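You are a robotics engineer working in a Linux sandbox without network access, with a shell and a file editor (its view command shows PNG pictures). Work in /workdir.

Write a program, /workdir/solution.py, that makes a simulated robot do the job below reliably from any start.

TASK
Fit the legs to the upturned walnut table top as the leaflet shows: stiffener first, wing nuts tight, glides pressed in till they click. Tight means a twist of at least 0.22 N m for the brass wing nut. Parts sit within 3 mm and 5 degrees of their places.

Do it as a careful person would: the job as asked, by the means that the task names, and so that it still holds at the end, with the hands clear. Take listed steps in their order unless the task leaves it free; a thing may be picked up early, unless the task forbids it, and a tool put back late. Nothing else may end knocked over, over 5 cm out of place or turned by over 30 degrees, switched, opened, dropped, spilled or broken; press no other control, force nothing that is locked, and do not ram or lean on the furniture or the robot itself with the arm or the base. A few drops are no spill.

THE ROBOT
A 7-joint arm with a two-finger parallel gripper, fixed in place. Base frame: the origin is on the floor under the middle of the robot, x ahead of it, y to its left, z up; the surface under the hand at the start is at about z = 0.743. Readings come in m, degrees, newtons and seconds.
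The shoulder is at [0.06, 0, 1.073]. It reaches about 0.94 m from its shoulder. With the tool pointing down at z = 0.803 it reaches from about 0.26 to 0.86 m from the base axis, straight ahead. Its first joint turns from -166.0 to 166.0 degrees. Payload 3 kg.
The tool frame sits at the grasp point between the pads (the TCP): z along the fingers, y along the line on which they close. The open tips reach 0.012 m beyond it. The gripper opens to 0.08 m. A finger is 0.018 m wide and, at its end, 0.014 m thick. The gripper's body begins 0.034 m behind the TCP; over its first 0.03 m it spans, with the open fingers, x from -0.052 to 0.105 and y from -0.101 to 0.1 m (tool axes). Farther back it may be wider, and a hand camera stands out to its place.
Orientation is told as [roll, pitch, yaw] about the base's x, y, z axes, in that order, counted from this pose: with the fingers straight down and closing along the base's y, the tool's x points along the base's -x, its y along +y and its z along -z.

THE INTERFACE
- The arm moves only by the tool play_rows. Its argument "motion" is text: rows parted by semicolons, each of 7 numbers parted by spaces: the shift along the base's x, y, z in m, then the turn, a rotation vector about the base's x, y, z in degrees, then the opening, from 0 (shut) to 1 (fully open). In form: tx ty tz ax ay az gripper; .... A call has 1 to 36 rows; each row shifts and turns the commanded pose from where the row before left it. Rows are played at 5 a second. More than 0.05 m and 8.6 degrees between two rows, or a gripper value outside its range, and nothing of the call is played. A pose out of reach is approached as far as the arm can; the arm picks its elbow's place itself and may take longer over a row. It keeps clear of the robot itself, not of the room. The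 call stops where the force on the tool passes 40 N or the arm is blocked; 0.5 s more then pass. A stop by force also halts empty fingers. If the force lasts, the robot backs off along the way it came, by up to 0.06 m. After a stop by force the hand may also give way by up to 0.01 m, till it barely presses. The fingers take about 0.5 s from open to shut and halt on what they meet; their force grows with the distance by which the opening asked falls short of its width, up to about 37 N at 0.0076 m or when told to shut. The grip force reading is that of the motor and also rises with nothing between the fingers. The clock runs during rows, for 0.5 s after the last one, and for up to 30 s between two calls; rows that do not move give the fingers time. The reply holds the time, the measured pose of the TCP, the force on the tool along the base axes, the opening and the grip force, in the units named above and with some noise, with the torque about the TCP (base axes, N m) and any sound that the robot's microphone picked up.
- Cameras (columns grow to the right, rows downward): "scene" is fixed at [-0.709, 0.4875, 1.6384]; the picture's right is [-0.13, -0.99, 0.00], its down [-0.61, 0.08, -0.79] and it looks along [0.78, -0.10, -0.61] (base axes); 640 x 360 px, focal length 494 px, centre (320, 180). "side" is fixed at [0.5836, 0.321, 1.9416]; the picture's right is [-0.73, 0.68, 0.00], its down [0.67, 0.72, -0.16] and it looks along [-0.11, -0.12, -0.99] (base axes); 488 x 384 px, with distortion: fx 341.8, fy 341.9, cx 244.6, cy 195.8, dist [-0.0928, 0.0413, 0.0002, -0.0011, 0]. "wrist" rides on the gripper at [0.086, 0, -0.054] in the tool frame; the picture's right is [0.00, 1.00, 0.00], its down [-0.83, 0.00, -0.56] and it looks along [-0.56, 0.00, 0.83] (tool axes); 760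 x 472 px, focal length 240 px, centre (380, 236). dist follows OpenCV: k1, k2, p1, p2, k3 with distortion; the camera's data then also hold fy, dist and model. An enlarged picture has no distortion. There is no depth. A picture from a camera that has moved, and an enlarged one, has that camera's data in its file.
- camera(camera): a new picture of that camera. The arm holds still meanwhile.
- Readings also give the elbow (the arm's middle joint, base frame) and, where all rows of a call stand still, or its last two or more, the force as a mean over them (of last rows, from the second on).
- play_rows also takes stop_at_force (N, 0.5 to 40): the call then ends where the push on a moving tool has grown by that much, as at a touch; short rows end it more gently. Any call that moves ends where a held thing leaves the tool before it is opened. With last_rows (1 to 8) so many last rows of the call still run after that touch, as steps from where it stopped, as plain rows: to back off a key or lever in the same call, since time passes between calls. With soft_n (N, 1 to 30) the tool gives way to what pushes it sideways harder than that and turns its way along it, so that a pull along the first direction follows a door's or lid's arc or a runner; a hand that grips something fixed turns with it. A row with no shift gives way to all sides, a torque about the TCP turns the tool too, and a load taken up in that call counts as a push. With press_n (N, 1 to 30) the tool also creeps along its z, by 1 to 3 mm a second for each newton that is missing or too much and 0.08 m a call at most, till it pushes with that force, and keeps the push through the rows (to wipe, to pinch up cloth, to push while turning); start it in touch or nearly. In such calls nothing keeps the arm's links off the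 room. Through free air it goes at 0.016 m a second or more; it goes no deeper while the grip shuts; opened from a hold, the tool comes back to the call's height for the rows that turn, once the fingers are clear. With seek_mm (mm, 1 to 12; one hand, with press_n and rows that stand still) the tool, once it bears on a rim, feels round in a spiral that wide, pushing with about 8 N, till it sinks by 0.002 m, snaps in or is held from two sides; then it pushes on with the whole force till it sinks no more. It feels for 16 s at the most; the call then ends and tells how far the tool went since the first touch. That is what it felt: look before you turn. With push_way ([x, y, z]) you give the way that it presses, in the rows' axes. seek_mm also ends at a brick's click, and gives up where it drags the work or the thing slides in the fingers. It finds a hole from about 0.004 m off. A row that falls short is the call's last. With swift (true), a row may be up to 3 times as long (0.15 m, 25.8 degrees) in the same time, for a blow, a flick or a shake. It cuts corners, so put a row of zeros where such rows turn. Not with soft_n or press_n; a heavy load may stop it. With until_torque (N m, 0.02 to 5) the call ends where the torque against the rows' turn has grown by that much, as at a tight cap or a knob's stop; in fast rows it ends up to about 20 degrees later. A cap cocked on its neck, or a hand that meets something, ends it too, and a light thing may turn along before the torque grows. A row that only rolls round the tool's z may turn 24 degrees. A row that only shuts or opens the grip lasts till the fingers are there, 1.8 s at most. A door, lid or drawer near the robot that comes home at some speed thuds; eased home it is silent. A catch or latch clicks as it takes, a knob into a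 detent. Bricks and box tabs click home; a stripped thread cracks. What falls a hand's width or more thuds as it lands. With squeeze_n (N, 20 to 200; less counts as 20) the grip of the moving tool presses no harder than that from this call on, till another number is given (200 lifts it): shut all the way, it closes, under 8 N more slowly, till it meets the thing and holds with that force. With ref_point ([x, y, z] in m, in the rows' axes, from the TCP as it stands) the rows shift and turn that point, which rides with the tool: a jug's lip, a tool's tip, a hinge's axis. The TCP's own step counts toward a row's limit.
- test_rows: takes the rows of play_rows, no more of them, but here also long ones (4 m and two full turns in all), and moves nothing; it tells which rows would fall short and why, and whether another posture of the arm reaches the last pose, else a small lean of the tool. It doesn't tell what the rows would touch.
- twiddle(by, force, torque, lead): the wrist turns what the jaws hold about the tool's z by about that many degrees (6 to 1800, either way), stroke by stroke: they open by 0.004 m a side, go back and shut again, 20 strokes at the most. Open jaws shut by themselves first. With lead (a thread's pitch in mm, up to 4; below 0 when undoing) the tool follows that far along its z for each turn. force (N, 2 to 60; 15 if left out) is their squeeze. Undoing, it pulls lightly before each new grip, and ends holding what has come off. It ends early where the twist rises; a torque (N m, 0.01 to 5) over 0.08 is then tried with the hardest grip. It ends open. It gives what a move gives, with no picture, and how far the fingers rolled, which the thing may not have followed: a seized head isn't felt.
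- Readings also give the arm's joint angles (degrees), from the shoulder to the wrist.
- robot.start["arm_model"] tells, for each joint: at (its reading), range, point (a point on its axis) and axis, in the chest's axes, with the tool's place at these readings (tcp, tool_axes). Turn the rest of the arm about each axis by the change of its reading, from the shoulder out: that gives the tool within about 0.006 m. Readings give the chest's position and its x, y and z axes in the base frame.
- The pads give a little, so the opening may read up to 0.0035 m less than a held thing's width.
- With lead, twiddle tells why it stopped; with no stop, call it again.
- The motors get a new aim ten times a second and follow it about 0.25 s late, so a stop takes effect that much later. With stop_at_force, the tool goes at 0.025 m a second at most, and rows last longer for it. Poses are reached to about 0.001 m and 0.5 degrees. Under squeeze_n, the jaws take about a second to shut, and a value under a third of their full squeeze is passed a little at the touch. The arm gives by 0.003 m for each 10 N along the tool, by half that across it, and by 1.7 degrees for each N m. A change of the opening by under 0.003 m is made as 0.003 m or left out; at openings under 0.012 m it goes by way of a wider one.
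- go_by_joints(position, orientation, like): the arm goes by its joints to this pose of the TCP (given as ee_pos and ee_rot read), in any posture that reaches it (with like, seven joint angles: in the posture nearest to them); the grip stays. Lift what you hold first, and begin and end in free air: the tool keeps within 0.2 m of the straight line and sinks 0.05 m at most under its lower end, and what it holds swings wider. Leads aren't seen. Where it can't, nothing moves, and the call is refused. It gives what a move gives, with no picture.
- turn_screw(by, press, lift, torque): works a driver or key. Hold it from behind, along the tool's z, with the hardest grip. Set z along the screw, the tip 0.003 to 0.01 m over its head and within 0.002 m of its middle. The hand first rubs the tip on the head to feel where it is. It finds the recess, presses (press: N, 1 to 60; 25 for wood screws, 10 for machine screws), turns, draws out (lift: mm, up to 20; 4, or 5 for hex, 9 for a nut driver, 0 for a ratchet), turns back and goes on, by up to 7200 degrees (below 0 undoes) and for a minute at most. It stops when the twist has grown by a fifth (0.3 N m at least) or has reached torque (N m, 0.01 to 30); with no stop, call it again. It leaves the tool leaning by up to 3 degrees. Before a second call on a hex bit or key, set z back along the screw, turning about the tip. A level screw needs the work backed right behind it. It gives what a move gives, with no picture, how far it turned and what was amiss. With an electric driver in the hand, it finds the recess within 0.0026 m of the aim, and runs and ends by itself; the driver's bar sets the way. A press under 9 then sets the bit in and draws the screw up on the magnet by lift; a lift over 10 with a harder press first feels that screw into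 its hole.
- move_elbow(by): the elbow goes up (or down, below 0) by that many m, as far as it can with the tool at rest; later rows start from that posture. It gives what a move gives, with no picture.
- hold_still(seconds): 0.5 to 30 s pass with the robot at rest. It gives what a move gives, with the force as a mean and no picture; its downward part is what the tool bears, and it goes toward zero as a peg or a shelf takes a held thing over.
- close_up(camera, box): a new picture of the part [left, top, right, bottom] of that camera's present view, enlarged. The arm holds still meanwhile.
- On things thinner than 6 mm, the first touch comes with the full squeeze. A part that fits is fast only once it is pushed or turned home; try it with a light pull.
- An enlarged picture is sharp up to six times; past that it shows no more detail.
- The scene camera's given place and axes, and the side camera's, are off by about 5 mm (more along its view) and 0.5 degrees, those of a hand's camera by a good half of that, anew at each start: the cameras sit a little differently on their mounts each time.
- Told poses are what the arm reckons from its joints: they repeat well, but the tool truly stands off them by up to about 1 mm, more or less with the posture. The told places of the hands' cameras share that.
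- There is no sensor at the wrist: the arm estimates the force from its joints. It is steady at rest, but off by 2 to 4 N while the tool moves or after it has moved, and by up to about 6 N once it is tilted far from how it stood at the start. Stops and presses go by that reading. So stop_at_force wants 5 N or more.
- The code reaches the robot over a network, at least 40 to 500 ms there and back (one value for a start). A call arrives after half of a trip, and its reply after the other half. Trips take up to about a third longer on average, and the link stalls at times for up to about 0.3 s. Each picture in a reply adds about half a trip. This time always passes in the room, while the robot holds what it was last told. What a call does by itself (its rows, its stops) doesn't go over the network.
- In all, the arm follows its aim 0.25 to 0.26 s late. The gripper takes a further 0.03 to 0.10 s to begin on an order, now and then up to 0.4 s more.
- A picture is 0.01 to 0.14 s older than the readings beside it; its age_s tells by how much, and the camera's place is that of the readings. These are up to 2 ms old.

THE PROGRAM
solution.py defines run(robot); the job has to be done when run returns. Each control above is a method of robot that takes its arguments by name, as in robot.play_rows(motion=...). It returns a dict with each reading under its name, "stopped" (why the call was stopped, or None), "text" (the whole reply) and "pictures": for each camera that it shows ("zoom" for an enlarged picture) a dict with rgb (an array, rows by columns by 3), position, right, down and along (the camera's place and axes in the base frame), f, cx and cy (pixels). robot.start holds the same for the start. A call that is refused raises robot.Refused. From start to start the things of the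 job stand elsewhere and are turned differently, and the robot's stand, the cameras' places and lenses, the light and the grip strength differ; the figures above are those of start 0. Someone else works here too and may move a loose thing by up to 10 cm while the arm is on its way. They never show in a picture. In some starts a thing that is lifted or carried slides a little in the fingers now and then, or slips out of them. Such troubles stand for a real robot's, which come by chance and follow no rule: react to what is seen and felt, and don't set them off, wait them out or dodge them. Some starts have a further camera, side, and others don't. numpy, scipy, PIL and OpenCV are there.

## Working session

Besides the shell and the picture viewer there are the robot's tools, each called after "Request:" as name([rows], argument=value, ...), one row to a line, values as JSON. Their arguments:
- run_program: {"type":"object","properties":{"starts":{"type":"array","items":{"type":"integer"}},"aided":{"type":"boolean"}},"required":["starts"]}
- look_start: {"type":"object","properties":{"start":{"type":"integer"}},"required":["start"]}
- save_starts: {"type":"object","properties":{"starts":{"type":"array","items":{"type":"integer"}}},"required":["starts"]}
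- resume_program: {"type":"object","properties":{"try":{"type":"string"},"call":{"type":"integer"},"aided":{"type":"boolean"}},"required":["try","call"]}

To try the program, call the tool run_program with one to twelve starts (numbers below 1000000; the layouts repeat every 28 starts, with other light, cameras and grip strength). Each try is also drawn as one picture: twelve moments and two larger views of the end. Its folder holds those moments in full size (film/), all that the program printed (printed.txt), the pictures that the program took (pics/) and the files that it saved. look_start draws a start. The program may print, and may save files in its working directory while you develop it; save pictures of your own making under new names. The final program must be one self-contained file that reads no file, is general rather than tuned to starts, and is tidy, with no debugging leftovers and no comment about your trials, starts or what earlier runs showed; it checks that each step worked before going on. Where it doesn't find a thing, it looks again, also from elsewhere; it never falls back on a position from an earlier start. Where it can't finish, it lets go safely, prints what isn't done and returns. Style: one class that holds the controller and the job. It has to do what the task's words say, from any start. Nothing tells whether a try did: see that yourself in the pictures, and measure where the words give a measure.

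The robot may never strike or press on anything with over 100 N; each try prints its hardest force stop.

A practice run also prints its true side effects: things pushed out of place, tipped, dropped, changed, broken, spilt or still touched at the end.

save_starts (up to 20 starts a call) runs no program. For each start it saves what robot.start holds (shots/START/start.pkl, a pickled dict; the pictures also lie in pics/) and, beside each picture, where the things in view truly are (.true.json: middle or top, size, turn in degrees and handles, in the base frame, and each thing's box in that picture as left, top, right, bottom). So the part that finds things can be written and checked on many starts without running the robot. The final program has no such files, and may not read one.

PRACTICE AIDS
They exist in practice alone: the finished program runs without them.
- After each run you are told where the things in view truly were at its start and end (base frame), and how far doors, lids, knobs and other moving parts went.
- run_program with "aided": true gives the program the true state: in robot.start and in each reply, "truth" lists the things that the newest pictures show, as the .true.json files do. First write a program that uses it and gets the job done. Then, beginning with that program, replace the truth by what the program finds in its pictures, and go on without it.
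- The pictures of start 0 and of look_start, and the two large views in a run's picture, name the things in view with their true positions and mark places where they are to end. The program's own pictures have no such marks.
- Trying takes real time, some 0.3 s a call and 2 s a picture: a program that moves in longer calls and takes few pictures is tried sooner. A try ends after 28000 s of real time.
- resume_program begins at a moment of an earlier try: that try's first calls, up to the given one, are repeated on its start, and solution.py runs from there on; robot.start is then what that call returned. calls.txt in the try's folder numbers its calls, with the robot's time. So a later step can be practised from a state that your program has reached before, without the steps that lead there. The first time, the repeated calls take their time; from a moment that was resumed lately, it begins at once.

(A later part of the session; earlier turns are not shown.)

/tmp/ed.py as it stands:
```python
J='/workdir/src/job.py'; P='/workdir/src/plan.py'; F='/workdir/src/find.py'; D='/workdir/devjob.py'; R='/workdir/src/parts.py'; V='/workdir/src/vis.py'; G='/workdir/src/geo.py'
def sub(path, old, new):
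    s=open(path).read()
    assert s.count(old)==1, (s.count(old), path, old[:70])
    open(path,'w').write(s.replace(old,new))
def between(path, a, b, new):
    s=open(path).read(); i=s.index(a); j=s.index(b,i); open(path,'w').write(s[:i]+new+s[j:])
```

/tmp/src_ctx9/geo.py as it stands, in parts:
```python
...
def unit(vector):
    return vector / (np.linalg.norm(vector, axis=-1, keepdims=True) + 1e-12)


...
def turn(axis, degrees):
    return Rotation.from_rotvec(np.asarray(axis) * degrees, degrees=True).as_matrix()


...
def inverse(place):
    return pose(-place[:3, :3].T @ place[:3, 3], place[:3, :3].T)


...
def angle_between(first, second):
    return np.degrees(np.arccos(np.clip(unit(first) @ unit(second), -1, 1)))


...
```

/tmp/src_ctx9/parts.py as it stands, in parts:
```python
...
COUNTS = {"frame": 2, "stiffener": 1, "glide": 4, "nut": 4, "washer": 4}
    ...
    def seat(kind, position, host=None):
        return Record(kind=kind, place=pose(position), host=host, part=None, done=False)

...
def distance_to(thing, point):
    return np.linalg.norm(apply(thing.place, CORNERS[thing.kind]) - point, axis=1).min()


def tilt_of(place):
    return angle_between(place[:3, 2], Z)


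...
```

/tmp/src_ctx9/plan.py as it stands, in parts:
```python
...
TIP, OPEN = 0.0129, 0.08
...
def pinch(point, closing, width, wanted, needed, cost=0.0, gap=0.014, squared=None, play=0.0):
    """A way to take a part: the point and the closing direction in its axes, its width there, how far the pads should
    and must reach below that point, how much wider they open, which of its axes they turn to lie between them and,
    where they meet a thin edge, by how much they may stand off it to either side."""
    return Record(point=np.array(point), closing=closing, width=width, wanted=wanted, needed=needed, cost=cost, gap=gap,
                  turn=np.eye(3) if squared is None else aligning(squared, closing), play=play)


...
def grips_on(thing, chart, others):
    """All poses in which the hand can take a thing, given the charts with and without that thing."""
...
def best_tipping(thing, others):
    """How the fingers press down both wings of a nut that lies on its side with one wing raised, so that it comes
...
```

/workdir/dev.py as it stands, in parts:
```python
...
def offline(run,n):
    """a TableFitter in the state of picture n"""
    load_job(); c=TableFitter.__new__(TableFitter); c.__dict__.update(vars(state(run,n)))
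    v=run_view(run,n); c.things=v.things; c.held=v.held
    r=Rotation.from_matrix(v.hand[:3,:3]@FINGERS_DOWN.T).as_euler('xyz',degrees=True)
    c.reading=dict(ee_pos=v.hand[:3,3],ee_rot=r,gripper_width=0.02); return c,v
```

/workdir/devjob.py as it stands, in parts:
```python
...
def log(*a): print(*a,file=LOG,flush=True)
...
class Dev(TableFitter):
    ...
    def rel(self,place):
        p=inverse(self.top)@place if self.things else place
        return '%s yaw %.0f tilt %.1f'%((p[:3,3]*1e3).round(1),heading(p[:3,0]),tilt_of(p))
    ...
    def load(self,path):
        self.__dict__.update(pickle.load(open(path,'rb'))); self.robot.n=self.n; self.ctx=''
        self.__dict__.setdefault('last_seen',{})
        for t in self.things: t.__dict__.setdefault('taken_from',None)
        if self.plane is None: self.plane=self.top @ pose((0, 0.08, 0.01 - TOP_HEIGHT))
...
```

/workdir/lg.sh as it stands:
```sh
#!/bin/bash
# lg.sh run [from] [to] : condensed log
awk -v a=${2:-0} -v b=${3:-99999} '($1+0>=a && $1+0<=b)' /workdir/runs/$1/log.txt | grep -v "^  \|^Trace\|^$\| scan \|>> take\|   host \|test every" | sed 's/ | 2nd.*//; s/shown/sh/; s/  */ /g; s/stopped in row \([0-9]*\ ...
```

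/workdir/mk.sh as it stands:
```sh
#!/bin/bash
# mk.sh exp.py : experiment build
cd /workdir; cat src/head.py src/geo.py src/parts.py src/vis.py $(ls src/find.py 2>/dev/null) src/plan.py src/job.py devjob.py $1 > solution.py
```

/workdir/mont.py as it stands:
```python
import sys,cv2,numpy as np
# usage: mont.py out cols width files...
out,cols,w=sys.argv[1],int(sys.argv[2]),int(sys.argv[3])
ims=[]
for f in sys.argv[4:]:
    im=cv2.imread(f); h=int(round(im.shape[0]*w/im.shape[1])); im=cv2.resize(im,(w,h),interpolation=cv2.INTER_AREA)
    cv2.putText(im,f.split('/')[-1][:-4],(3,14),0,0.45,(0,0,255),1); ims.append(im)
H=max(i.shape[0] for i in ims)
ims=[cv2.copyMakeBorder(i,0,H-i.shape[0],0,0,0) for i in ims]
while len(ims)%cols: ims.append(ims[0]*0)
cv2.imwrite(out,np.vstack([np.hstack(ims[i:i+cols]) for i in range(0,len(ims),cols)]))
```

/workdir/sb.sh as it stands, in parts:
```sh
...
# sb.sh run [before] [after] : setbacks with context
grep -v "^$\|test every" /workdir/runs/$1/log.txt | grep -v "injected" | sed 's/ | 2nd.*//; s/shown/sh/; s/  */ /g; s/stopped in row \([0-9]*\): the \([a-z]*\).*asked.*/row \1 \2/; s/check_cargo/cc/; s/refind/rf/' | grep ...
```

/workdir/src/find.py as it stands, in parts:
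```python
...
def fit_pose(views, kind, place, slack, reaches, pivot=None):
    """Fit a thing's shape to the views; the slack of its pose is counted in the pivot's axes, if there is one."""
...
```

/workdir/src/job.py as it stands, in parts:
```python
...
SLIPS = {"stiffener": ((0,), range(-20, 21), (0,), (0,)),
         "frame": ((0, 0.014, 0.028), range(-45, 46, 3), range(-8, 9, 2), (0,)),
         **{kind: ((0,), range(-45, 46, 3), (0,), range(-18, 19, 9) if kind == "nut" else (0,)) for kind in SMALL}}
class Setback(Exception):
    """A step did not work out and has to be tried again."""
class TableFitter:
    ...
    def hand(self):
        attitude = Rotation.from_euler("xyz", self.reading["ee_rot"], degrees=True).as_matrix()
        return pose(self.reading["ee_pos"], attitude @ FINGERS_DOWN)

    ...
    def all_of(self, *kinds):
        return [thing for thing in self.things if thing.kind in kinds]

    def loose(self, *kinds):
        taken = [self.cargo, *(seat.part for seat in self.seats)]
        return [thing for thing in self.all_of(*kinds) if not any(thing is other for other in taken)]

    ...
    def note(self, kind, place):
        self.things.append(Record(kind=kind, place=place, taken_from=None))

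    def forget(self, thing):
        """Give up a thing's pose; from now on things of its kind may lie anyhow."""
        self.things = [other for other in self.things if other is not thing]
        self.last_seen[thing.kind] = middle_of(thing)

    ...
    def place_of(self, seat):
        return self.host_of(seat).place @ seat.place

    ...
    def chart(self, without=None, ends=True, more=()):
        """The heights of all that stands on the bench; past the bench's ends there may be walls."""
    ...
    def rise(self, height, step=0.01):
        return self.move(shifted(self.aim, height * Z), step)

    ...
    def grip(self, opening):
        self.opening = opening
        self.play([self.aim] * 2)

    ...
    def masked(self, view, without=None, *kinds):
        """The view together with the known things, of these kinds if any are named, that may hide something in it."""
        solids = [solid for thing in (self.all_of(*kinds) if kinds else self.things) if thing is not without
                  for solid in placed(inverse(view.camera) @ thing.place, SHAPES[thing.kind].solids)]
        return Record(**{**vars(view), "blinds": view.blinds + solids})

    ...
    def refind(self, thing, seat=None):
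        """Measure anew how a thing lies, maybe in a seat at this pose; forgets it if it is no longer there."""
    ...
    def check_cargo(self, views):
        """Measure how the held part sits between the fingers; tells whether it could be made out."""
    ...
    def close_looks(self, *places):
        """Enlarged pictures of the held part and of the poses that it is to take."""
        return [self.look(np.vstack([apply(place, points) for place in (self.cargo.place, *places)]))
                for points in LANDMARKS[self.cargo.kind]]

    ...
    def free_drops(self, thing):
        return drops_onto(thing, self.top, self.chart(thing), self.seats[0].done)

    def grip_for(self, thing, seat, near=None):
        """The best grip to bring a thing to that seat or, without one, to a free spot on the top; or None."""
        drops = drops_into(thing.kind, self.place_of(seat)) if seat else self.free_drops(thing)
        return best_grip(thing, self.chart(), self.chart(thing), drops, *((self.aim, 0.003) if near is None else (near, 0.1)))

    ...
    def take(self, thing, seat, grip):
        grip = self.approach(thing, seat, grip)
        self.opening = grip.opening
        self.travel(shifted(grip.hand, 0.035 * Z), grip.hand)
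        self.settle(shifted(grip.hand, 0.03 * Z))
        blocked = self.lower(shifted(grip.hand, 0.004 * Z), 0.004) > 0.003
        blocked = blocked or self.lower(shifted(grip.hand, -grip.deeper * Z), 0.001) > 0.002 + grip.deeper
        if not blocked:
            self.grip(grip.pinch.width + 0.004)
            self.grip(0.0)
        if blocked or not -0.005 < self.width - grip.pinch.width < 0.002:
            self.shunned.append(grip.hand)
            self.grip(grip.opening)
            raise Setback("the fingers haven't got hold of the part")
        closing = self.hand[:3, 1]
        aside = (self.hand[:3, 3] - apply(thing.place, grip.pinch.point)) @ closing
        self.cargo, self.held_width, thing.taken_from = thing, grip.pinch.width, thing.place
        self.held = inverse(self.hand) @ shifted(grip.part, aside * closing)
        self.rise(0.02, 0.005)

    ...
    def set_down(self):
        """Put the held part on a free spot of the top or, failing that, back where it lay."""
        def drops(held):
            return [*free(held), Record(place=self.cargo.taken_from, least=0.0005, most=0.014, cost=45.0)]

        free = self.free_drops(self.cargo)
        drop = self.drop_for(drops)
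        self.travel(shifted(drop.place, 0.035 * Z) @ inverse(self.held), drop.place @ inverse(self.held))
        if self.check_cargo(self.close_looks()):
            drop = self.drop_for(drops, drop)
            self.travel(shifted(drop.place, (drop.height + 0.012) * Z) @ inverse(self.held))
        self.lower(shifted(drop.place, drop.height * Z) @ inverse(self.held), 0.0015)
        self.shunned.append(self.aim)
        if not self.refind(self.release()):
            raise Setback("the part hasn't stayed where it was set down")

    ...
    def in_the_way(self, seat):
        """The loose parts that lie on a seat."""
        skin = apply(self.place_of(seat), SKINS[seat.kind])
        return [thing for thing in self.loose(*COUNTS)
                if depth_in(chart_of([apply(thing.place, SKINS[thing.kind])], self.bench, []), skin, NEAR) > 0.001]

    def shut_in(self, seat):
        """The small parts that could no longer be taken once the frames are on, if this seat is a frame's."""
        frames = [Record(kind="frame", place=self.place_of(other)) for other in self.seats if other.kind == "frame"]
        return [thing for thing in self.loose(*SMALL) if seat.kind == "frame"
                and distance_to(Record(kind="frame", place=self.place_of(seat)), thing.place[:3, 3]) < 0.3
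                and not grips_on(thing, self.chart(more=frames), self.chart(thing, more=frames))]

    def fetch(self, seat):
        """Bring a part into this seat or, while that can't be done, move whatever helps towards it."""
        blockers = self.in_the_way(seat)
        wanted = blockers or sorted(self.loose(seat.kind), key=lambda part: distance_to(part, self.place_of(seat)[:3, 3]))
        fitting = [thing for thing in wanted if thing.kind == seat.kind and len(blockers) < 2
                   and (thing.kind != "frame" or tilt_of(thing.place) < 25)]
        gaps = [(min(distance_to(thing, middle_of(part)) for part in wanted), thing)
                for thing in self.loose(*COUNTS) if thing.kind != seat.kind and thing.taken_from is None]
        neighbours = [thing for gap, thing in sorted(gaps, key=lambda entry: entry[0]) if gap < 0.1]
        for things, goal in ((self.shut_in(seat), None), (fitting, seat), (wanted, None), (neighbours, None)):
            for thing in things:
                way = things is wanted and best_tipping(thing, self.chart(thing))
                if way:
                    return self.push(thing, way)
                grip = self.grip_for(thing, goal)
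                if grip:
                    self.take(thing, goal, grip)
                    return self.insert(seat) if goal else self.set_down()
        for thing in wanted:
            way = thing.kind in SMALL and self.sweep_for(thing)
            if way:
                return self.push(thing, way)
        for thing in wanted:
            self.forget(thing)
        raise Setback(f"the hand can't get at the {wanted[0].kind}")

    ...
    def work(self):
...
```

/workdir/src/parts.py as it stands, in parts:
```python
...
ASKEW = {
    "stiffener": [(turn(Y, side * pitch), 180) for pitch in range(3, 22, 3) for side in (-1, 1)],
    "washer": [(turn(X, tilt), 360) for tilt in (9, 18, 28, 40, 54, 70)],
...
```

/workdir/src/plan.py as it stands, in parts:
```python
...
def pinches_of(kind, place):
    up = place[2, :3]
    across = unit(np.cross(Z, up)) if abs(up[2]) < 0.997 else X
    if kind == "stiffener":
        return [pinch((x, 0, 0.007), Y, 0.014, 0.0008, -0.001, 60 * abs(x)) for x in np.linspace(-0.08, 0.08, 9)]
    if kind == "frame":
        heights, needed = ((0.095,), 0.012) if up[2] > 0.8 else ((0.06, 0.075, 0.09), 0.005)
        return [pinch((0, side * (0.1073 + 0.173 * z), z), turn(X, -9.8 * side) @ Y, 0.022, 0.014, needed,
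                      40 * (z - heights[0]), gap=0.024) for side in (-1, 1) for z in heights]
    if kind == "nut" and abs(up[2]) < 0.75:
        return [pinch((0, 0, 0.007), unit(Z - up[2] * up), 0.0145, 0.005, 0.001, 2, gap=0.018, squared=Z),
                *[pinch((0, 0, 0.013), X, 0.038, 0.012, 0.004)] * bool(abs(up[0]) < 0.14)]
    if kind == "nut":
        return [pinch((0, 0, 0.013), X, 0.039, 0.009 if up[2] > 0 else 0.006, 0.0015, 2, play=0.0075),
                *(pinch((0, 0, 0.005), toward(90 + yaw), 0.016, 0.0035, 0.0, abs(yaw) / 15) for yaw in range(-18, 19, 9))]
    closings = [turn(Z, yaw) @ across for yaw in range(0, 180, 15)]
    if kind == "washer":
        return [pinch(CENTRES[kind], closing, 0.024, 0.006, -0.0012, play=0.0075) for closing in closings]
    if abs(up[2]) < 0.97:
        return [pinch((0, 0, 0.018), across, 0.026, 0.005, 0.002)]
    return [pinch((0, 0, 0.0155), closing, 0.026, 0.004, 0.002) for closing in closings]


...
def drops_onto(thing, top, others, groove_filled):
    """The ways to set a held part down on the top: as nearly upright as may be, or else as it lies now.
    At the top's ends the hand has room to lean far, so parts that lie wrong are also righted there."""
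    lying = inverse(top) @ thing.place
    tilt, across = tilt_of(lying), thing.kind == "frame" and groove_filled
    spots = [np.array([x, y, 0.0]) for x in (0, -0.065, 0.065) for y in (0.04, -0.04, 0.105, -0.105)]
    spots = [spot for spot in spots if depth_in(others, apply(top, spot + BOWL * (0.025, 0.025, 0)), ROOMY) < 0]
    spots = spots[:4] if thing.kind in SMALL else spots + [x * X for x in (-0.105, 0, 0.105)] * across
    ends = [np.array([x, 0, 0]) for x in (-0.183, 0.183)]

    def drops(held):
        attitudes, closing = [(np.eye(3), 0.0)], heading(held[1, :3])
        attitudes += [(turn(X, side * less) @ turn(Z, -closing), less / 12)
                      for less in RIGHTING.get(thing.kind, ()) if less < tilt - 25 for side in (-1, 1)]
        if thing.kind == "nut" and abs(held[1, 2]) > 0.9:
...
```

```bash
cd /workdir; for s in 3 13; do echo == $s; W=150 ./lg.sh 056_start$s 50 420 | grep -v ">> \(take\|survey\|recover\)\|unwind\|lower off" | cut -c1-125 | head -64; done
```

```text
== 3
54 MOVE stiffener [336.1 -6.4 -31.1] yaw 92 tilt 0.1 seat lean 0 cost 0.9 w 0.014 [0. 0. 0.01]
60 rf stiffener OK [335.4 -5.6 -31. ] yaw 92 tilt 0.0 sup 0.89 sh 1.00 ovl 0.72
67 shut pos [635.9 62.9 758.5] F [-0.46 -0.68 1.11] Tz 0.09 w 0.0139 
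68 >> insert stiffener t=111
70 INJECT stiffener [219.7 -4.2 112.7] yaw 122 tilt 0.2
70 forget stiffener [219.7 -4.2 112.7] yaw 122 tilt 0.2
71 pos [554.8 146.5 902.1] F [-1.2 -0.2 -0.98] Tz -0.12 w 0.0799 thud
71 SETBACK in line_up injected
78 check_top top OK [-0.3 0. 0. ] yaw -0 tilt 0.0 sup 0.97 sh 1.00 ovl 0.86
78 MOVE frame [259.9 8.1 -31.1] yaw 2 tilt 0.0 STAGE lean 10 cost 10.0 w 0.022 [0. 0.12 0.1 ]
82 rf stiffener OK [228.2 3.4 -6.8] yaw 120 tilt 10.6 sup 0.74 sh 0.98 ovl 0.65
85 rf frame OK [258.2 7.8 -31.1] yaw 2 tilt 0.0 sup 0.96 sh 0.69 ovl 0.91
92 shut pos [674.6 217.3 832.6] F [-1.9 -0.98 2.03] Tz 0.01 w 0.0218 
93 >> set_down t=153
98 cc frame NO slip [76.52 -9.35 -5.25 4.31 44.61 -1.62] sup 0.50 sh 0.38 ovl 0.74
99 STOP pos [519.3 244.8 888.3] F [-1.9 -1. -0.7] Tz -0.1 w 0.0238 stopped in row 11: the force on the tool changed by as muc
103 rf frame NO [34.4 15.3 0. ] yaw -90 tilt 0.0 sup 0.37 sh 0.99 ovl 0.25
103 forget frame [ 0.5 39.2 25.2] yaw -90 tilt 0.4
103 SETBACK in set_down the part hasn't stayed where it was set down
107 rf stiffener NO [186.7 35.3 -31.1] yaw 121 tilt 0.0 sup 0.29 sh 0.70 ovl 0.05
107 forget stiffener [228.2 3.4 -6.8] yaw 120 tilt 10.6
112 check_top top OK [-0.4 -0. 0. ] yaw -0 tilt 0.0 sup 1.00 sh 0.96 ovl 0.81
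112 MOVE frame [-6.7 1. 19.3] yaw 2 tilt 89.8 STAGE lean 34 cost 13.2 w 0.022 [ 0. -0.12 0.09]
118 rf frame OK [-6.9 1.3 19.1] yaw 2 tilt 89.9 sup 0.92 sh 0.62 ovl 0.90
125 shut pos [550.9 285.9 804.5] F [-1.32 0.71 1.82] Tz 0.16 w 0.0218 
126 >> set_down t=247
131 cc frame OK slip [-3.46 -0.86 6.71 0.32 -3.37 -0.33] sup 0.91 sh 0.60 ovl 0.94
138 rf frame OK [ 1.4 -39.6 0.3] yaw -91 tilt 0.2 sup 0.87 sh 0.39 ovl 0.91
142 MOVE frame [ 1.4 -39.6 0.3] yaw -91 tilt 0.2 STAGE lean 10 cost 2.6 w 0.022 [0. 0.12 0.1 ]
148 rf frame OK [ 1.3 -38.7 0.4] yaw -90 tilt 0.1 sup 0.97 sh 0.84 ovl 0.91
155 shut pos [464. 187.7 864.4] F [-1.24 -0.55 2.95] Tz 0.05 w 0.0218 
156 >> set_down t=306
161 cc frame OK slip [ 0.43 -0.3 -0.37 0.2 -0.15 -0.18] sup 1.03 sh 0.72 ovl 0.94
168 rf frame OK [ -2. -39.4 0.4] yaw -90 tilt 0.1 sup 0.93 sh 0.98 ovl 0.90
168 MOVE stiffener [53.3 57.6 5.5] yaw 19 tilt 1.3 STAGE lean 0 cost 4.8 w 0.014 [-0.04 0. 0.01]
174 rf stiffener OK [52.1 60.1 0.2] yaw 18 tilt 0.0 sup 0.77 sh 1.00 ovl 0.71
184 shut pos [446. 327.2 789.6] F [-1.13 0.19 2.11] Tz 0.07 w 0.0139 
185 >> set_down t=345
189 cc stiffener OK slip [-0. 0.09 -0. 0. -0. -0.03] sup 0.96 sh 0.42 ovl 0.88
198 rf stiffener OK [ 0.7 104.6 1. ] yaw 0 tilt 0.3 sup 0.80 sh 1.00 ovl 0.72
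198 MOVE stiffener [ 0.7 104.6 1. ] yaw 0 tilt 0.3 STAGE lean 0 cost 0.3 w 0.014 [0. 0. 0.01]
204 rf stiffener OK [ 0.8 104.6 1.1] yaw 0 tilt 0.3 sup 0.79 sh 1.00 ovl 0.72
211 shut pos [476.8 377.4 790.2] F [-0.92 -0.6 2.75] Tz 0.02 w 0.0136 
212 >> set_down t=382
216 cc stiffener OK slip [-0. 0.1 0. 0. -0. -0.03] sup 0.94 sh 0.23 ovl 0.92
225 rf stiffener OK [ 0.3 104.7 1.1] yaw 0 tilt 0.3 sup 0.80 sh 1.00 ovl 0.73
225 MOVE stiffener [ 0.3 104.7 1.1] yaw 0 tilt 0.3 STAGE lean 0 cost 1.5 w 0.014 [-0.02 0. 0.01]
231 rf stiffener OK [ 0.3 104.7 1.2] yaw 0 tilt 0.3 sup 0.80 sh 1.00 ovl 0.72
239 shut pos [462.5 391.7 790.4] F [-1.95 1.36 2.49] Tz 0.15 w 0.0136 
240 >> set_down t=423
244 cc stiffener OK slip [ 0. 0.07 0. -0. -0. -0.09] sup 0.95 sh 0.30 ovl 0.90
253 rf stiffener OK [ -0.4 105.4 1.1] yaw 0 tilt 0.3 sup 0.79 sh 1.00 ovl 0.72
253 MOVE stiffener [ -0.4 105.4 1.1] yaw 0 tilt 0.3 STAGE lean 0 cost 1.6 w 0.014 [0.02 0. 0.01]
259 rf stiffener OK [ -0.4 105.4 1.1] yaw 0 tilt 0.3 sup 0.78 sh 1.00 ovl 0.71
266 shut pos [490.9 365.1 790.3] F [-1.17 -0.56 2.2 ] Tz 0.08 w 0.0136 
267 >> set_down t=466
271 cc stiffener OK slip [-0. 0.11 0. 0. -0. -0.07] sup 0.97 sh 0.23 ovl 0.92
280 rf stiffener OK [ 1.1 105.1 1.1] yaw 0 tilt 0.1 sup 0.76 sh 1.00 ovl 0.72
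280 MOVE stiffener [ 1.1 105.1 1.1] yaw 0 tilt 0.1 STAGE lean 20 cost 2.4 w 0.014 [0. 0. 0.01]
286 rf stiffener OK [ 1.1 105.1 1.1] yaw 0 tilt 0.1 sup 0.75 sh 1.00 ovl 0.72
293 shut pos [478.7 376.4 791.5] F [-1.14 1.23 1.74] Tz 0.06 w 0.0139 
294 >> set_down t=508
298 cc stiffener OK slip [-0. 0.16 2.23 -0.22 -0. 0.15] sup 0.83 sh 0.53 ovl 0.84
307 rf stiffener OK [ 0.9 106. 0.2] yaw 0 tilt 0.0 sup 0.70 sh 1.00 ovl 0.72
== 13
51 find_holder holder OK [-369.9 11.1 -31.4] yaw -3 tilt 0.1 sup 0.82 sh 0.82 ovl 0.15
65 MOVE stiffener [346.5 45.9 -30.6] yaw 91 tilt 0.1 seat lean 0 cost 3.3 w 0.014 [-0.04 0. 0.01]
72 rf stiffener OK [346.1 45.8 -30.5] yaw 90 tilt 0.1 sup 0.91 sh 1.00 ovl 0.73
79 shut pos [617.3 98.7 758.5] F [-1.23 -0.14 1.59] Tz 0.11 w 0.0139 
80 >> insert stiffener t=139
82 INJECT stiffener [233.7 38.7 107.9] yaw 118 tilt 0.1
82 forget stiffener [233.7 38.7 107.9] yaw 118 tilt 0.1
83 pos [549.3 163.5 896.9] F [-0.97 -1.34 -0.19] Tz -0.06 w 0.0799 thud
83 SETBACK in line_up injected
87 rf nut OK [263.3 -98.2 -30.5] yaw 83 tilt 0.3 sup 0.91 sh 1.00 ovl 0.83
91 check_top top OK [-0.3 -0.3 -0. ] yaw -0 tilt 0.0 sup 0.99 sh 1.00 ovl 0.87
91 MOVE stiffener [239.9 73.9 -30.8] yaw 105 tilt 0.1 seat lean 10 cost 8.9 w 0.014 [-0.08 0. 0.01]
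97 rf stiffener OK [244.1 49.4 -26.6] yaw 107 tilt 6.5 sup 0.73 sh 1.00 ovl 0.62
100 rf stiffener NO [244.1 49. -26.6] yaw 107 tilt 6.5 sup 0.57 sh 1.00 ovl 0.62
100 forget stiffener [244.1 49.4 -26.6] yaw 107 tilt 6.5
100 SETBACK in take the part is no longer where it was
108 check_top top OK [-0.1 -0.1 -0. ] yaw -0 tilt 0.0 sup 0.98 sh 1.00 ovl 0.86
108 MOVE stiffener [238.1 55.1 -16.6] yaw 103 tilt 8.1 seat lean 12 cost 7.6 w 0.014 [-0.06 0. 0.01]
114 rf stiffener NO [245. 58.7 -30.7] yaw 105 tilt 0.1 sup 0.57 sh 1.00 ovl 0.65
114 forget stiffener [238.1 55.1 -16.6] yaw 103 tilt 8.1
114 SETBACK in take the part is no longer where it was
122 check_top top OK [-0.1 -0.4 -0. ] yaw -0 tilt 0.0 sup 0.98 sh 1.00 ovl 0.87
122 MOVE stiffener [240.7 57.3 -23.8] yaw 104 tilt 6.7 seat lean 6 cost 10.2 w 0.014 [-0.08 0. 0.01]
128 rf stiffener OK [240.7 57.3 -23.8] yaw 104 tilt 6.7 sup 0.59 sh 1.00 ovl 0.61
135 shut pos [539. 139.9 769.1] F [-1.3 -0.56 0.92] Tz 0.06 w 0.0 
136 SETBACK in take the fingers haven't got hold of the part
142 check_top top OK [-0.2 -0.3 -0. ] yaw -0 tilt 0.0 sup 0.99 sh 1.00 ovl 0.87
145 MOVE stiffener [240.7 57.3 -23.8] yaw 104 tilt 6.7 seat lean 12 cost 11.5 w 0.014 [-0.06 0. 0.01]
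151 rf stiffener OK [240.4 57.7 -23.9] yaw 104 tilt 6.7 sup 0.62 sh 1.00 ovl 0.59
158 shut pos [549.2 157.9 769.1] F [-0.36 0.34 2.16] Tz 0.0 w 0.0 
159 SETBACK in take the fingers haven't got hold of the part
163 rf stiffener OK [250.1 58.5 -30.7] yaw 107 tilt 0.1 sup 0.83 sh 1.00 ovl 0.88
166 check_top top OK [ 0.1 -0.3 0. ] yaw -0 tilt 0.0 sup 0.99 sh 1.00 ovl 0.87
166 MOVE stiffener [250.1 58.5 -30.7] yaw 107 tilt 0.1 seat lean 27 cost 10.3 w 0.014 [-0.08 0. 0.01]
172 rf stiffener OK [249.7 59.4 -30.7] yaw 107 tilt 0.1 sup 0.85 sh 1.00 ovl 0.72
181 shut pos [548.1 132.2 760.2] F [ 0.16 -1.14 2.7 ] Tz 0.18 w 0.0139 
182 >> insert stiffener t=318
184 forget stiffener [173.3 51.1 58. ] yaw 127 tilt 4.4
184 LOST pos [515.2 173.4 855.1] F [ 0.3 -1. 1.3] Tz 0.25 w 0.0 stopped in row 9: the held thing left the tool; the commanded
184 SETBACK in line_up the part has slipped out of the fingers
185 pos [515.1 173.4 875.4] F [ 0.1 -0.7 -0.1] Tz 0.04 w 0.0 thud, thud, thud
194 check_top top OK [-0.5 -0.2 -0. ] yaw -0 tilt 0.0 sup 0.97 sh 1.00 ovl 0.87
194 MOVE stiffener [264.9 75.9 -30.6] yaw 121 tilt 0.1 seat lean 10 cost 8.5 w 0.014 [-0.08 0. 0.01]
198 rf nut NO [270.8 -99.2 -18.7] yaw -99 tilt 121.1 sup 0.00 sh 1.00 ovl 0.00
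198 forget nut [263.3 -98.2 -30.5] yaw 83 tilt 0.3
198 SETBACK in take another part is no longer where it was
204 check_top top OK [-0.5 0. -0. ] yaw -0 tilt 0.0 sup 0.99 sh 1.00 ovl 0.87
245 MOVE stiffener [264.9 75.9 -30.6] yaw 121 tilt 0.1 seat lean 10 cost 8.5 w 0.014 [-0.08 0. 0.01]
251 rf stiffener OK [272.4 58.5 -25.6] yaw 122 tilt 4.0 sup 0.88 sh 1.00 ovl 0.73
254 rf stiffener OK [272.8 57.5 -26.4] yaw 122 tilt 4.3 sup 0.88 sh 1.00 ovl 0.72
261 shut pos [583.5 107.8 758. ] F [ 0.94 -1.22 1.49] Tz 0.05 w 0.0139 
262 >> insert stiffener t=492
264 forget stiffener [170.5 42.9 77.8] yaw 142 tilt 2.2
264 LOST pos [528.4 169. 865.5] F [-0.4 -1.5 0.5] Tz 0.11 w 0.0 stopped in row 9: the held thing left the tool; the commanded
264 SETBACK in line_up the part has slipped out of the fingers
271 check_top top OK [-0.5 -0.3 -0. ] yaw -0 tilt 0.0 sup 0.98 sh 1.00 ovl 0.87
309 MOVE stiffener [273.2 11.8 -30.7] yaw 113 tilt 0.1 seat lean 0 cost 3.4 w 0.014 [-0.04 0. 0.01]
315 rf stiffener OK [263.8 30.6 -26.5] yaw 112 tilt 2.9 sup 0.85 sh 0.97 ovl 0.73
325 shut pos [552.6 120.2 765.7] F [-2.04 0.05 1.73] Tz 0.19 w 0.0135 
326 forget stiffener [264.4 30.6 -15.1] yaw 112 tilt 2.9
326 LOST pos [553.1 119.8 777.1] F [-0.7 -1.2 -1.1] Tz -0.07 w 0.0 stopped in row 3: the held thing left the tool; the comman
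326 SETBACK in take the part has slipped out of the fingers
335 check_top top OK [-0.4 -0.5 -0. ] yaw -0 tilt 0.0 sup 0.98 sh 1.00 ovl 0.87
375 MOVE stiffener [266. 25.3 -30.7] yaw 113 tilt 0.1 seat lean 0 cost 4.7 w 0.014 [-0.06 0. 0.01]
```

```bash
cd /workdir && grep -c LOST runs/*/log.txt | grep -v ":0" | tr '\n' ' ' | sed 's/runs\///g; s/\/log.txt//g'; R=runs/056_start13/dbg; python mont.py /tmp/m.jpg 3 620 $R/0097_* $R/0114_* $R/0151_* $R/0172_* $R/0251_* runs/056_start3/dbg/0082_*
```

```text
023_start2:1 025_start2:1 034_start0:3 035_start0:1 035_start5:4 036_start3:1 041_start3:1 042_start3:1 043_start3:2 045_start3:2 049_start3:2 050_start1:1 050_start2:1 051_start5:1 053_start10:4 053_start11:1 053_start6:1 054_start18:4 056_start13:3 
```

View /tmp/m.jpg

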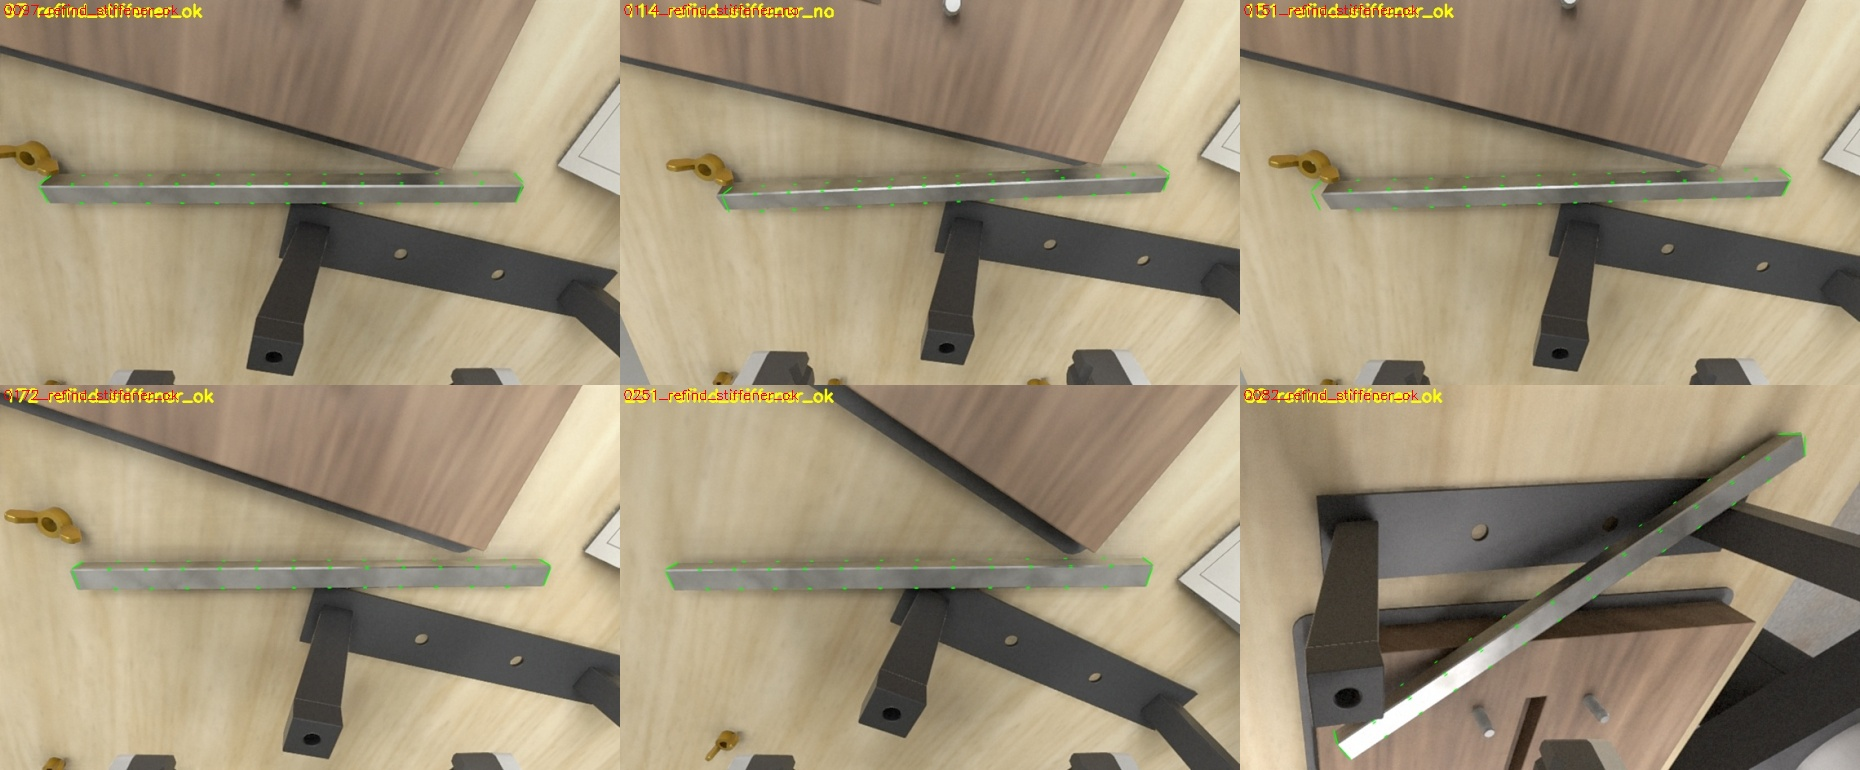

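```bash
cd /workdir && grep -h "MOVE stiffener" runs/05[0-5]*/log.txt | grep seat | awk '{print $(NF-2),$(NF-3),$(NF-4)}' | sed 's/w\|0.014//g' | sort | uniq -c; cat > /tmp/e4.py <<'E'
exec(open('/tmp/ed.py').read())
sub(P,'''        return [pinch((x, 0, 0.007), Y, 0.014, 0.0008, -0.001, 60 * abs(x)) for x in np.linspace(-0.08, 0.08, 9)]
''','''        shallow = [pinch((x, 0, 0.007), Y, 0.014, 0.0008, -0.001, 60 * abs(x)) for x in np.linspace(-0.04, 0.04, 5)]
        deep = [pinch((x, 0, 0.007), unit(np.cross(up, X)), 0.014, 0.012, 0.003, 1000 * x * x, gap=0.02, squared=Y)
                for x in np.linspace(-0.06, 0.06, 9)]
        return deep + shallow * (tilt_of(place) < 1.5)
''')
sub(R,'''    "stiffener": [(turn(Y, side * pitch), 180) for pitch in range(3, 22, 3) for side in (-1, 1)],''','''    "stiffener": [(turn(Y, pitch) @ turn(X, roll), 180) for pitch in range(-20, 21, 4) for roll in (-30, 0, 30)],''')
sub(P,'''    spots = [np.array([x, y, 0.0]) for x in (0, -0.065, 0.065) for y in (0.04, -0.04, 0.105, -0.105)]
''','''    rows = (0.105, -0.105) if thing.kind == "frame" and not groove_filled else (0.04, -0.04, 0.105, -0.105)
    spots = [np.array([x, y, 0.0]) for x in (0, -0.065, 0.065) for y in rows]
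''')
E
python /tmp/e4.py; cat > /tmp/t6.py <<'E'
exec(open('/workdir/dev.py').read())
for run,n in (('056_start3',82),('056_start13',97),('056_start13',114),('056_start13',151),('056_start13',172),('056_start13',251),('056_start13',315)):
    c,v=offline(run,n); c.look=lambda p=None:v; c.shunned=[]; c.last_seen={'stiffener':0}
    t=c.all_of('stiffener')[0]; t0=time.time()
    ok=c.refind(t); p=inverse(c.top)@t.place
    f=fit_pose([c.masked(v,t)],'stiffener',t.place,(1e-4,)*3+(0.01,)*3,(2,))
    print(run,n,ok,(p[:3,3]*1e3).round(1),'pitch %.1f roll %.1f sup %.2f'%(np.degrees(np.arcsin(p[2,0])),np.degrees(np.arcsin(p[2,1])),f.support),'%.0fs'%(time.time()-t0),end=' ')
    if not ok: print(); continue
    G=grips_on(t,c.chart(),c.chart(t)); print(len(G),end=' ')
    for goal in (c.seats[0],None):
        g=c.grip_for(t,goal); print(g and 'x %.3f lean %.0f cost %.1f'%(g.pinch.point[0],angle_between(g.hand[:3,2],-Z),g.cost),end=' | ')
    print()
E
python /tmp/t6.py
```

```text
      5 [-0.02  
      5 [-0.04  
      1 [-0.06  
     27 [0.  
      3 [0.02  
      7 [0.04  
056_start3 82 True [226.5   3.8  -7.8] pitch 8.3 roll 5.7 sup 0.74 3s Traceback (most recent call last):
  File "/tmp/t6.py", line 9, in <module>
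    G=grips_on(t,c.chart(),c.chart(t)); print(len(G),end=' ')
  File "<string>", line 198, in grips_on
  File "<string>", line 154, in pinches_of
TypeError: can't multiply sequence by non-int of type 'numpy.bool'
```

```bash
cd /workdir && grep "MOVE stiffener.*seat.*-0.06" runs/05[0-5]*/log.txt; cat > /tmp/e4.py <<'E'
exec(open('/tmp/ed.py').read())
sub(P,'''        return deep + shallow * (tilt_of(place) < 1.5)''','''        return deep + shallow if tilt_of(place) < 1.5 else deep''')
sub(P,'''60 * abs(x)) for x in np.linspace(-0.04, 0.04, 5)]''','''60 * abs(x)) for x in np.linspace(-0.048, 0.048, 7)]''')
E
python /tmp/e4.py; python /tmp/t6.py
```

```text
runs/053_start10/log.txt:52 MOVE stiffener [331.7 -19.5 -31. ] yaw 89 tilt 0.1 seat lean 0 cost 5.0 w 0.014 [-0.06  0.    0.01]
056_start3 82 True [226.5   3.8  -7.8] pitch 8.3 roll 5.7 sup 0.74 3s 11 x 0.030 lean 10 cost 5.6 | x 0.030 lean 0 cost 10.3 | 
056_start13 97 True [242.8  57.4 -28.6] pitch -0.6 roll 5.2 sup 0.72 4s 2 None | x -0.060 lean 10 cost 15.0 | 
056_start13 114 True [242.8  56.6 -28.9] pitch -0.1 roll 5.5 sup 0.75 4s 2 None | x -0.060 lean 10 cost 15.1 | 
056_start13 151 True [242.8  56.9 -28.6] pitch -0.3 roll 5.4 sup 0.77 4s 2 None | x -0.060 lean 10 cost 15.0 | 
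056_start13 172 True [249.7  59.4 -30.7] pitch -0.0 roll -0.1 sup 0.85 0s 2 None | x -0.060 lean 20 cost 17.3 | 
056_start13 251 True [269.7  63.9 -27. ] pitch 0.3 roll 0.9 sup 0.86 3s 2 None | x -0.060 lean 20 cost 16.5 | 
056_start13 315 True [266.9  25.6 -28. ] pitch 0.8 roll -0.3 sup 0.91 3s 16 x -0.048 lean 0 cost 4.2 | x -0.048 lean 0 cost 10.4 | 
```

```bash
cd /workdir && cat > /tmp/e5.py <<'E'
exec(open('/tmp/ed.py').read())
sub(J,'place=place, taken_from=None))','place=place, origins=[]))')
sub(J,'''        self.cargo, self.held_width, thing.taken_from = thing, grip.pinch.width, thing.place
''','''        self.cargo, self.held_width = thing, grip.pinch.width
        thing.origins.append(thing.place)
''')
sub(J,'self.cargo.taken_from','self.cargo.origins[-1]')
between(J,'        blockers = self.in_the_way(seat)','                if way:','''        blockers, spot = self.in_the_way(seat), self.place_of(seat)[:3, 3]
        wanted = blockers or sorted(self.loose(seat.kind), key=lambda part: distance_to(part, spot))
        fitting = [thing for thing in wanted if thing.kind == seat.kind and len(blockers) < 2
                   and (thing.kind != "frame" or tilt_of(thing.place) < 25)]
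        awkward = [thing for thing in wanted if blockers or len(thing.origins) < 2 or tilt_of(thing.place) > 5]
        gaps = [(min(distance_to(thing, point) for point in (spot, *map(middle_of, wanted))), thing)
                for thing in self.loose(*COUNTS) if thing.kind != seat.kind and len(thing.origins) < 2]
        neighbours = [thing for gap, thing in sorted(gaps, key=lambda entry: entry[0]) if gap < 0.1]
        for things, goal in ((self.shut_in(seat), None), (fitting, seat), (awkward, None), (neighbours, None)):
            for thing in things:
                way = things is awkward and best_tipping(thing, self.chart(thing))
''')
sub(D,"t.__dict__.setdefault('taken_from',None)","t.__dict__.setdefault('origins',[])")
E
python /tmp/e5.py; cat > /tmp/injs.py <<'E'
class Inj(Dev):
    due=False; prev=None; rng=None; count=0
    def line_up(self,seat):
        if self.rng is None: self.rng=np.random.default_rng(int(abs(self.robot.start['ee_pos'][0]*1e5))+SEED)
        self.due=False
        if self.prev is not self.cargo:
            self.prev=self.cargo; self.due=self.count<1
        return Dev.line_up(self,seat)
    def play(self,way,**k):
        if self.due and self.cargo and len(way)>8:
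            self.due=False; self.count+=1; n=int(self.rng.uniform(0.2,0.7)*len(way))
            Dev.play(self,way[:n])
            log(self.robot.n,'INJECT',self.cargo.kind,self.rel(self.cargo.place))
            self.forget(self.cargo); self.cargo=None; self.grip(OPEN)
            raise Setback('injected')
        return Dev.play(self,way,**k)
    def advance(self,seat):
        if seat.kind not in('stiffener','frame'): raise SystemError('frames are on')
        Dev.advance(self,seat)
SEED=1
def run(robot):
    c=Inj(robot); c.limit=7
    try: c.work()
    except Exception: s=traceback.format_exc(); log(s); print(s[-30:])
    print('calls',c.robot.n,'setbacks',c.setbacks,'%.0fs'%(time.time()-c.t0)); log('END')
E
./mk.sh /tmp/injs.py; for s in 5 8; do echo == $s; W=150 ./lg.sh 056_start$s 50 470 | grep -v ">> \|unwind\|lower off\|check_top\|misfit\|shut" | cut -c1-112 | head -$((s==5?48:9)); done
```

```text
== 5
55 MOVE stiffener [ 337.8 -179.9 -30.9] yaw 177 tilt 0.0 seat lean 10 cost 2.3 w 0.014 [0. 0. 0.01]
62 rf stiffener OK [ 336.2 -180.2 -30.6] yaw 177 tilt 0.0 sup 0.88 sh 1.00 ovl 0.73
72 INJECT stiffener [175.9 -92. 52.2] yaw -98 tilt 10.3
72 forget stiffener [175.9 -92. 52.2] yaw -98 tilt 10.3
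73 SETBACK in line_up injected
83 MOVE stiffener [176.4 -91.4 0.2] yaw 83 tilt 0.1 seat lean 0 cost 4.3 w 0.014 [0.06 0. 0.01]
89 rf stiffener OK [176.7 -92.4 0.3] yaw 83 tilt 0.1 sup 0.77 sh 1.00 ovl 0.67
92 rf stiffener OK [176.5 -92.1 0.3] yaw 83 tilt 0.0 sup 0.78 sh 1.00 ovl 0.67
105 cc stiffener NO slip [-2.49 0.48 9.03 0.36 -6.11 0.44] sup 0.50 sh 0.55 ovl 0.22
105 SETBACK in line_up the held part can't be made out
109 cc stiffener OK slip [-1.71 -0.33 7.85 -0.16 -4.45 -0.32] sup 0.89 sh 0.55 ovl 0.87
118 rf stiffener OK [ 3.9 104.2 0.3] yaw 179 tilt 0.0 sup 0.86 sh 1.00 ovl 0.72
124 MOVE stiffener [ 3.9 104.2 0.3] yaw 179 tilt 0.0 seat lean 0 cost 1.0 w 0.014 [0. 0. 0.01]
130 rf stiffener OK [ 4. 104. 0.3] yaw 179 tilt 0.0 sup 0.88 sh 1.00 ovl 0.73
142 cc stiffener OK slip [ 0. 0.14 0. -0. -0. -0.1 ] sup 0.97 sh 0.42 ovl 0.95
146 cc stiffener OK slip [-0. 0.01 -0. -0. -0. 0.04] sup 1.03 sh 0.42 ovl 0.95
152 rf stiffener OK [ 0.2 0.4 -13.9] yaw 180 tilt 0.0 sup 0.89 sh 1.00 ovl 0.70
152 MOVE frame [-283.5 82.5 -31. ] yaw 177 tilt 0.0 seat lean 10 cost 2.8 w 0.022 [ 0. -0.12 0.1 ]
158 rf frame OK [-282.3 82.6 -30.7] yaw 177 tilt 0.1 sup 0.97 sh 0.84 ovl 0.89
168 INJECT frame [-201.7 13.6 43.1] yaw 180 tilt 0.2
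168 forget frame [-201.7 13.6 43.1] yaw 180 tilt 0.2
169 SETBACK in line_up injected
179 MOVE frame [290.4 6.6 -30.8] yaw 1 tilt 0.0 seat lean 10 cost 2.9 w 0.022 [0. 0.12 0.1 ]
185 rf frame OK [289.8 6.2 -30.6] yaw 1 tilt 0.1 sup 0.97 sh 0.84 ovl 0.94
198 cc frame OK slip [ 0.78 -8.88 7.98 4.41 -0.26 -0.1 ] sup 1.00 sh 0.75 ovl 0.76
205 cc frame OK slip [-0.2 -0.18 0.16 0.1 -0.1 0.07] sup 1.03 sh 0.67 ovl 0.90
209 rf frame OK [-145.4 -0.7 0.5] yaw 0 tilt 0.1 sup 0.95 sh 0.93 ovl 0.90
209 MOVE frame [-228.9 23.4 -6.7] yaw 178 tilt 96.0 STAGE lean 27 cost 14.5 w 0.022 [0. 0.12 0.09]
215 rf frame OK [-227.5 23.2 -6.5] yaw 179 tilt 96.0 sup 0.87 sh 0.60 ovl 0.61
231 cc frame NO slip [-53.36 2.25 71.82 -4.19 -46.15 -2.29] sup 0.40 sh 0.73 ovl 0.55
235 pos [545.3 405.3 924.8] F [-0.6 2.6 -1.4] Tz -0.04 w 0.08 thud
236 rf frame NO [-26.4 -74.7 0.1] yaw -3 tilt 0.0 sup 0.61 sh 0.27 ovl 0.26
236 forget frame [ 2.8 -0.1 7.9] yaw 0 tilt 15.9
236 SETBACK in set_down the part hasn't stayed where it was set down
248 rf frame NO [164.2 74.4 -30.9] yaw -5 tilt 0.1 sup 0.33 sh 0.93 ovl 0.03
248 forget frame [145. 0. 0.] yaw 0 tilt 0.0
252 MOVE frame [68.9 41.8 24.9] yaw -176 tilt 96.6 STAGE lean 27 cost 8.6 w 0.022 [0. 0.12 0.06]
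258 rf frame OK [70.2 41.8 24.9] yaw -176 tilt 96.6 sup 0.81 sh 0.60 ovl 0.84
271 cc frame OK slip [ 4.82 -6.6 10.44 8.12 0.99 -1.16] sup 0.83 sh 0.37 ovl 0.87
278 rf frame NO [ 13. -143.6 -30.9] yaw -113 tilt 0.0 sup 0.29 sh 0.25 ovl 0.16
278 forget frame [ 65.6 -108.8 49.2] yaw -109 tilt 72.4
278 SETBACK in set_down the part hasn't stayed where it was set down
285 MOVE frame [ 61.2 -95. 31.1] yaw -50 tilt 95.6 STAGE lean 27 cost 10.7 w 0.022 [ 0. -0.12 0.07]
291 rf frame OK [ 62.5 -91.8 31.1] yaw -50 tilt 95.7 sup 0.58 sh 0.60 ovl 0.67
294 rf frame NO [ 61.8 -91.8 31.1] yaw -50 tilt 95.7 sup 0.43 sh 0.59 ovl 0.54
294 forget frame [ 62.5 -91.8 31.1] yaw -50 tilt 95.7
294 SETBACK in take the part is no longer where it was
301 MOVE frame [ 61.9 -93.4 25.7] yaw -85 tilt 96.1 STAGE lean 27 cost 10.3 w 0.022 [0. 0.12 0.09]
== 8
63 MOVE stiffener [480.5 82.7 -30.8] yaw 85 tilt 0.0 seat lean 20 cost 2.9 w 0.014 [0. 0. 0.01]
69 rf stiffener OK [480.4 82.5 -30.6] yaw 85 tilt 0.2 sup 0.90 sh 1.00 ovl 0.60
77 SETBACK in take the fingers haven't got hold of the part
81 rf stiffener NO [442.8 84. -30.9] yaw 90 tilt 0.0 sup 0.43 sh 0.65 ovl 0.21
81 forget stiffener [480.4 82.5 -30.6] yaw 85 tilt 0.2
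88 MOVE stiffener [439.3 160.1 -30.9] yaw 86 tilt 0.0 seat lean 20 cost 5.3 w 0.014 [-0.04 0. 0.01]
94 rf stiffener OK [440. 158.5 -30.8] yaw 86 tilt 0.1 sup 0.87 sh 1.00 ovl 0.58
104 INJECT stiffener [156.3 65.4 69.9] yaw 145 tilt 5.9
104 forget stiffener [156.3 65.4 69.9] yaw 145 tilt 5.9
```

```bash
cd /workdir && cat > /tmp/e6.py <<'E'
exec(open('/tmp/ed.py').read())
sub(P,'np.linspace(-0.048, 0.048, 7)','np.linspace(-0.04, 0.04, 5)')
sub(J,'range(-45, 46, 3), range(-8, 9, 2), (0,)),','range(-78, 79, 3), range(-8, 9, 2), (0,)),')
sub(J,'''        free = self.free_drops(self.cargo)
''','''        free = self.free_drops(self.cargo)
        if self.cargo.kind == "frame" and tilt_of(self.cargo.place) > 45:
            self.rise(0.07)
            self.check_cargo(self.close_looks())
''')
E
python /tmp/e6.py; ./mk.sh /tmp/injs.py
```

```text
(no output)
```

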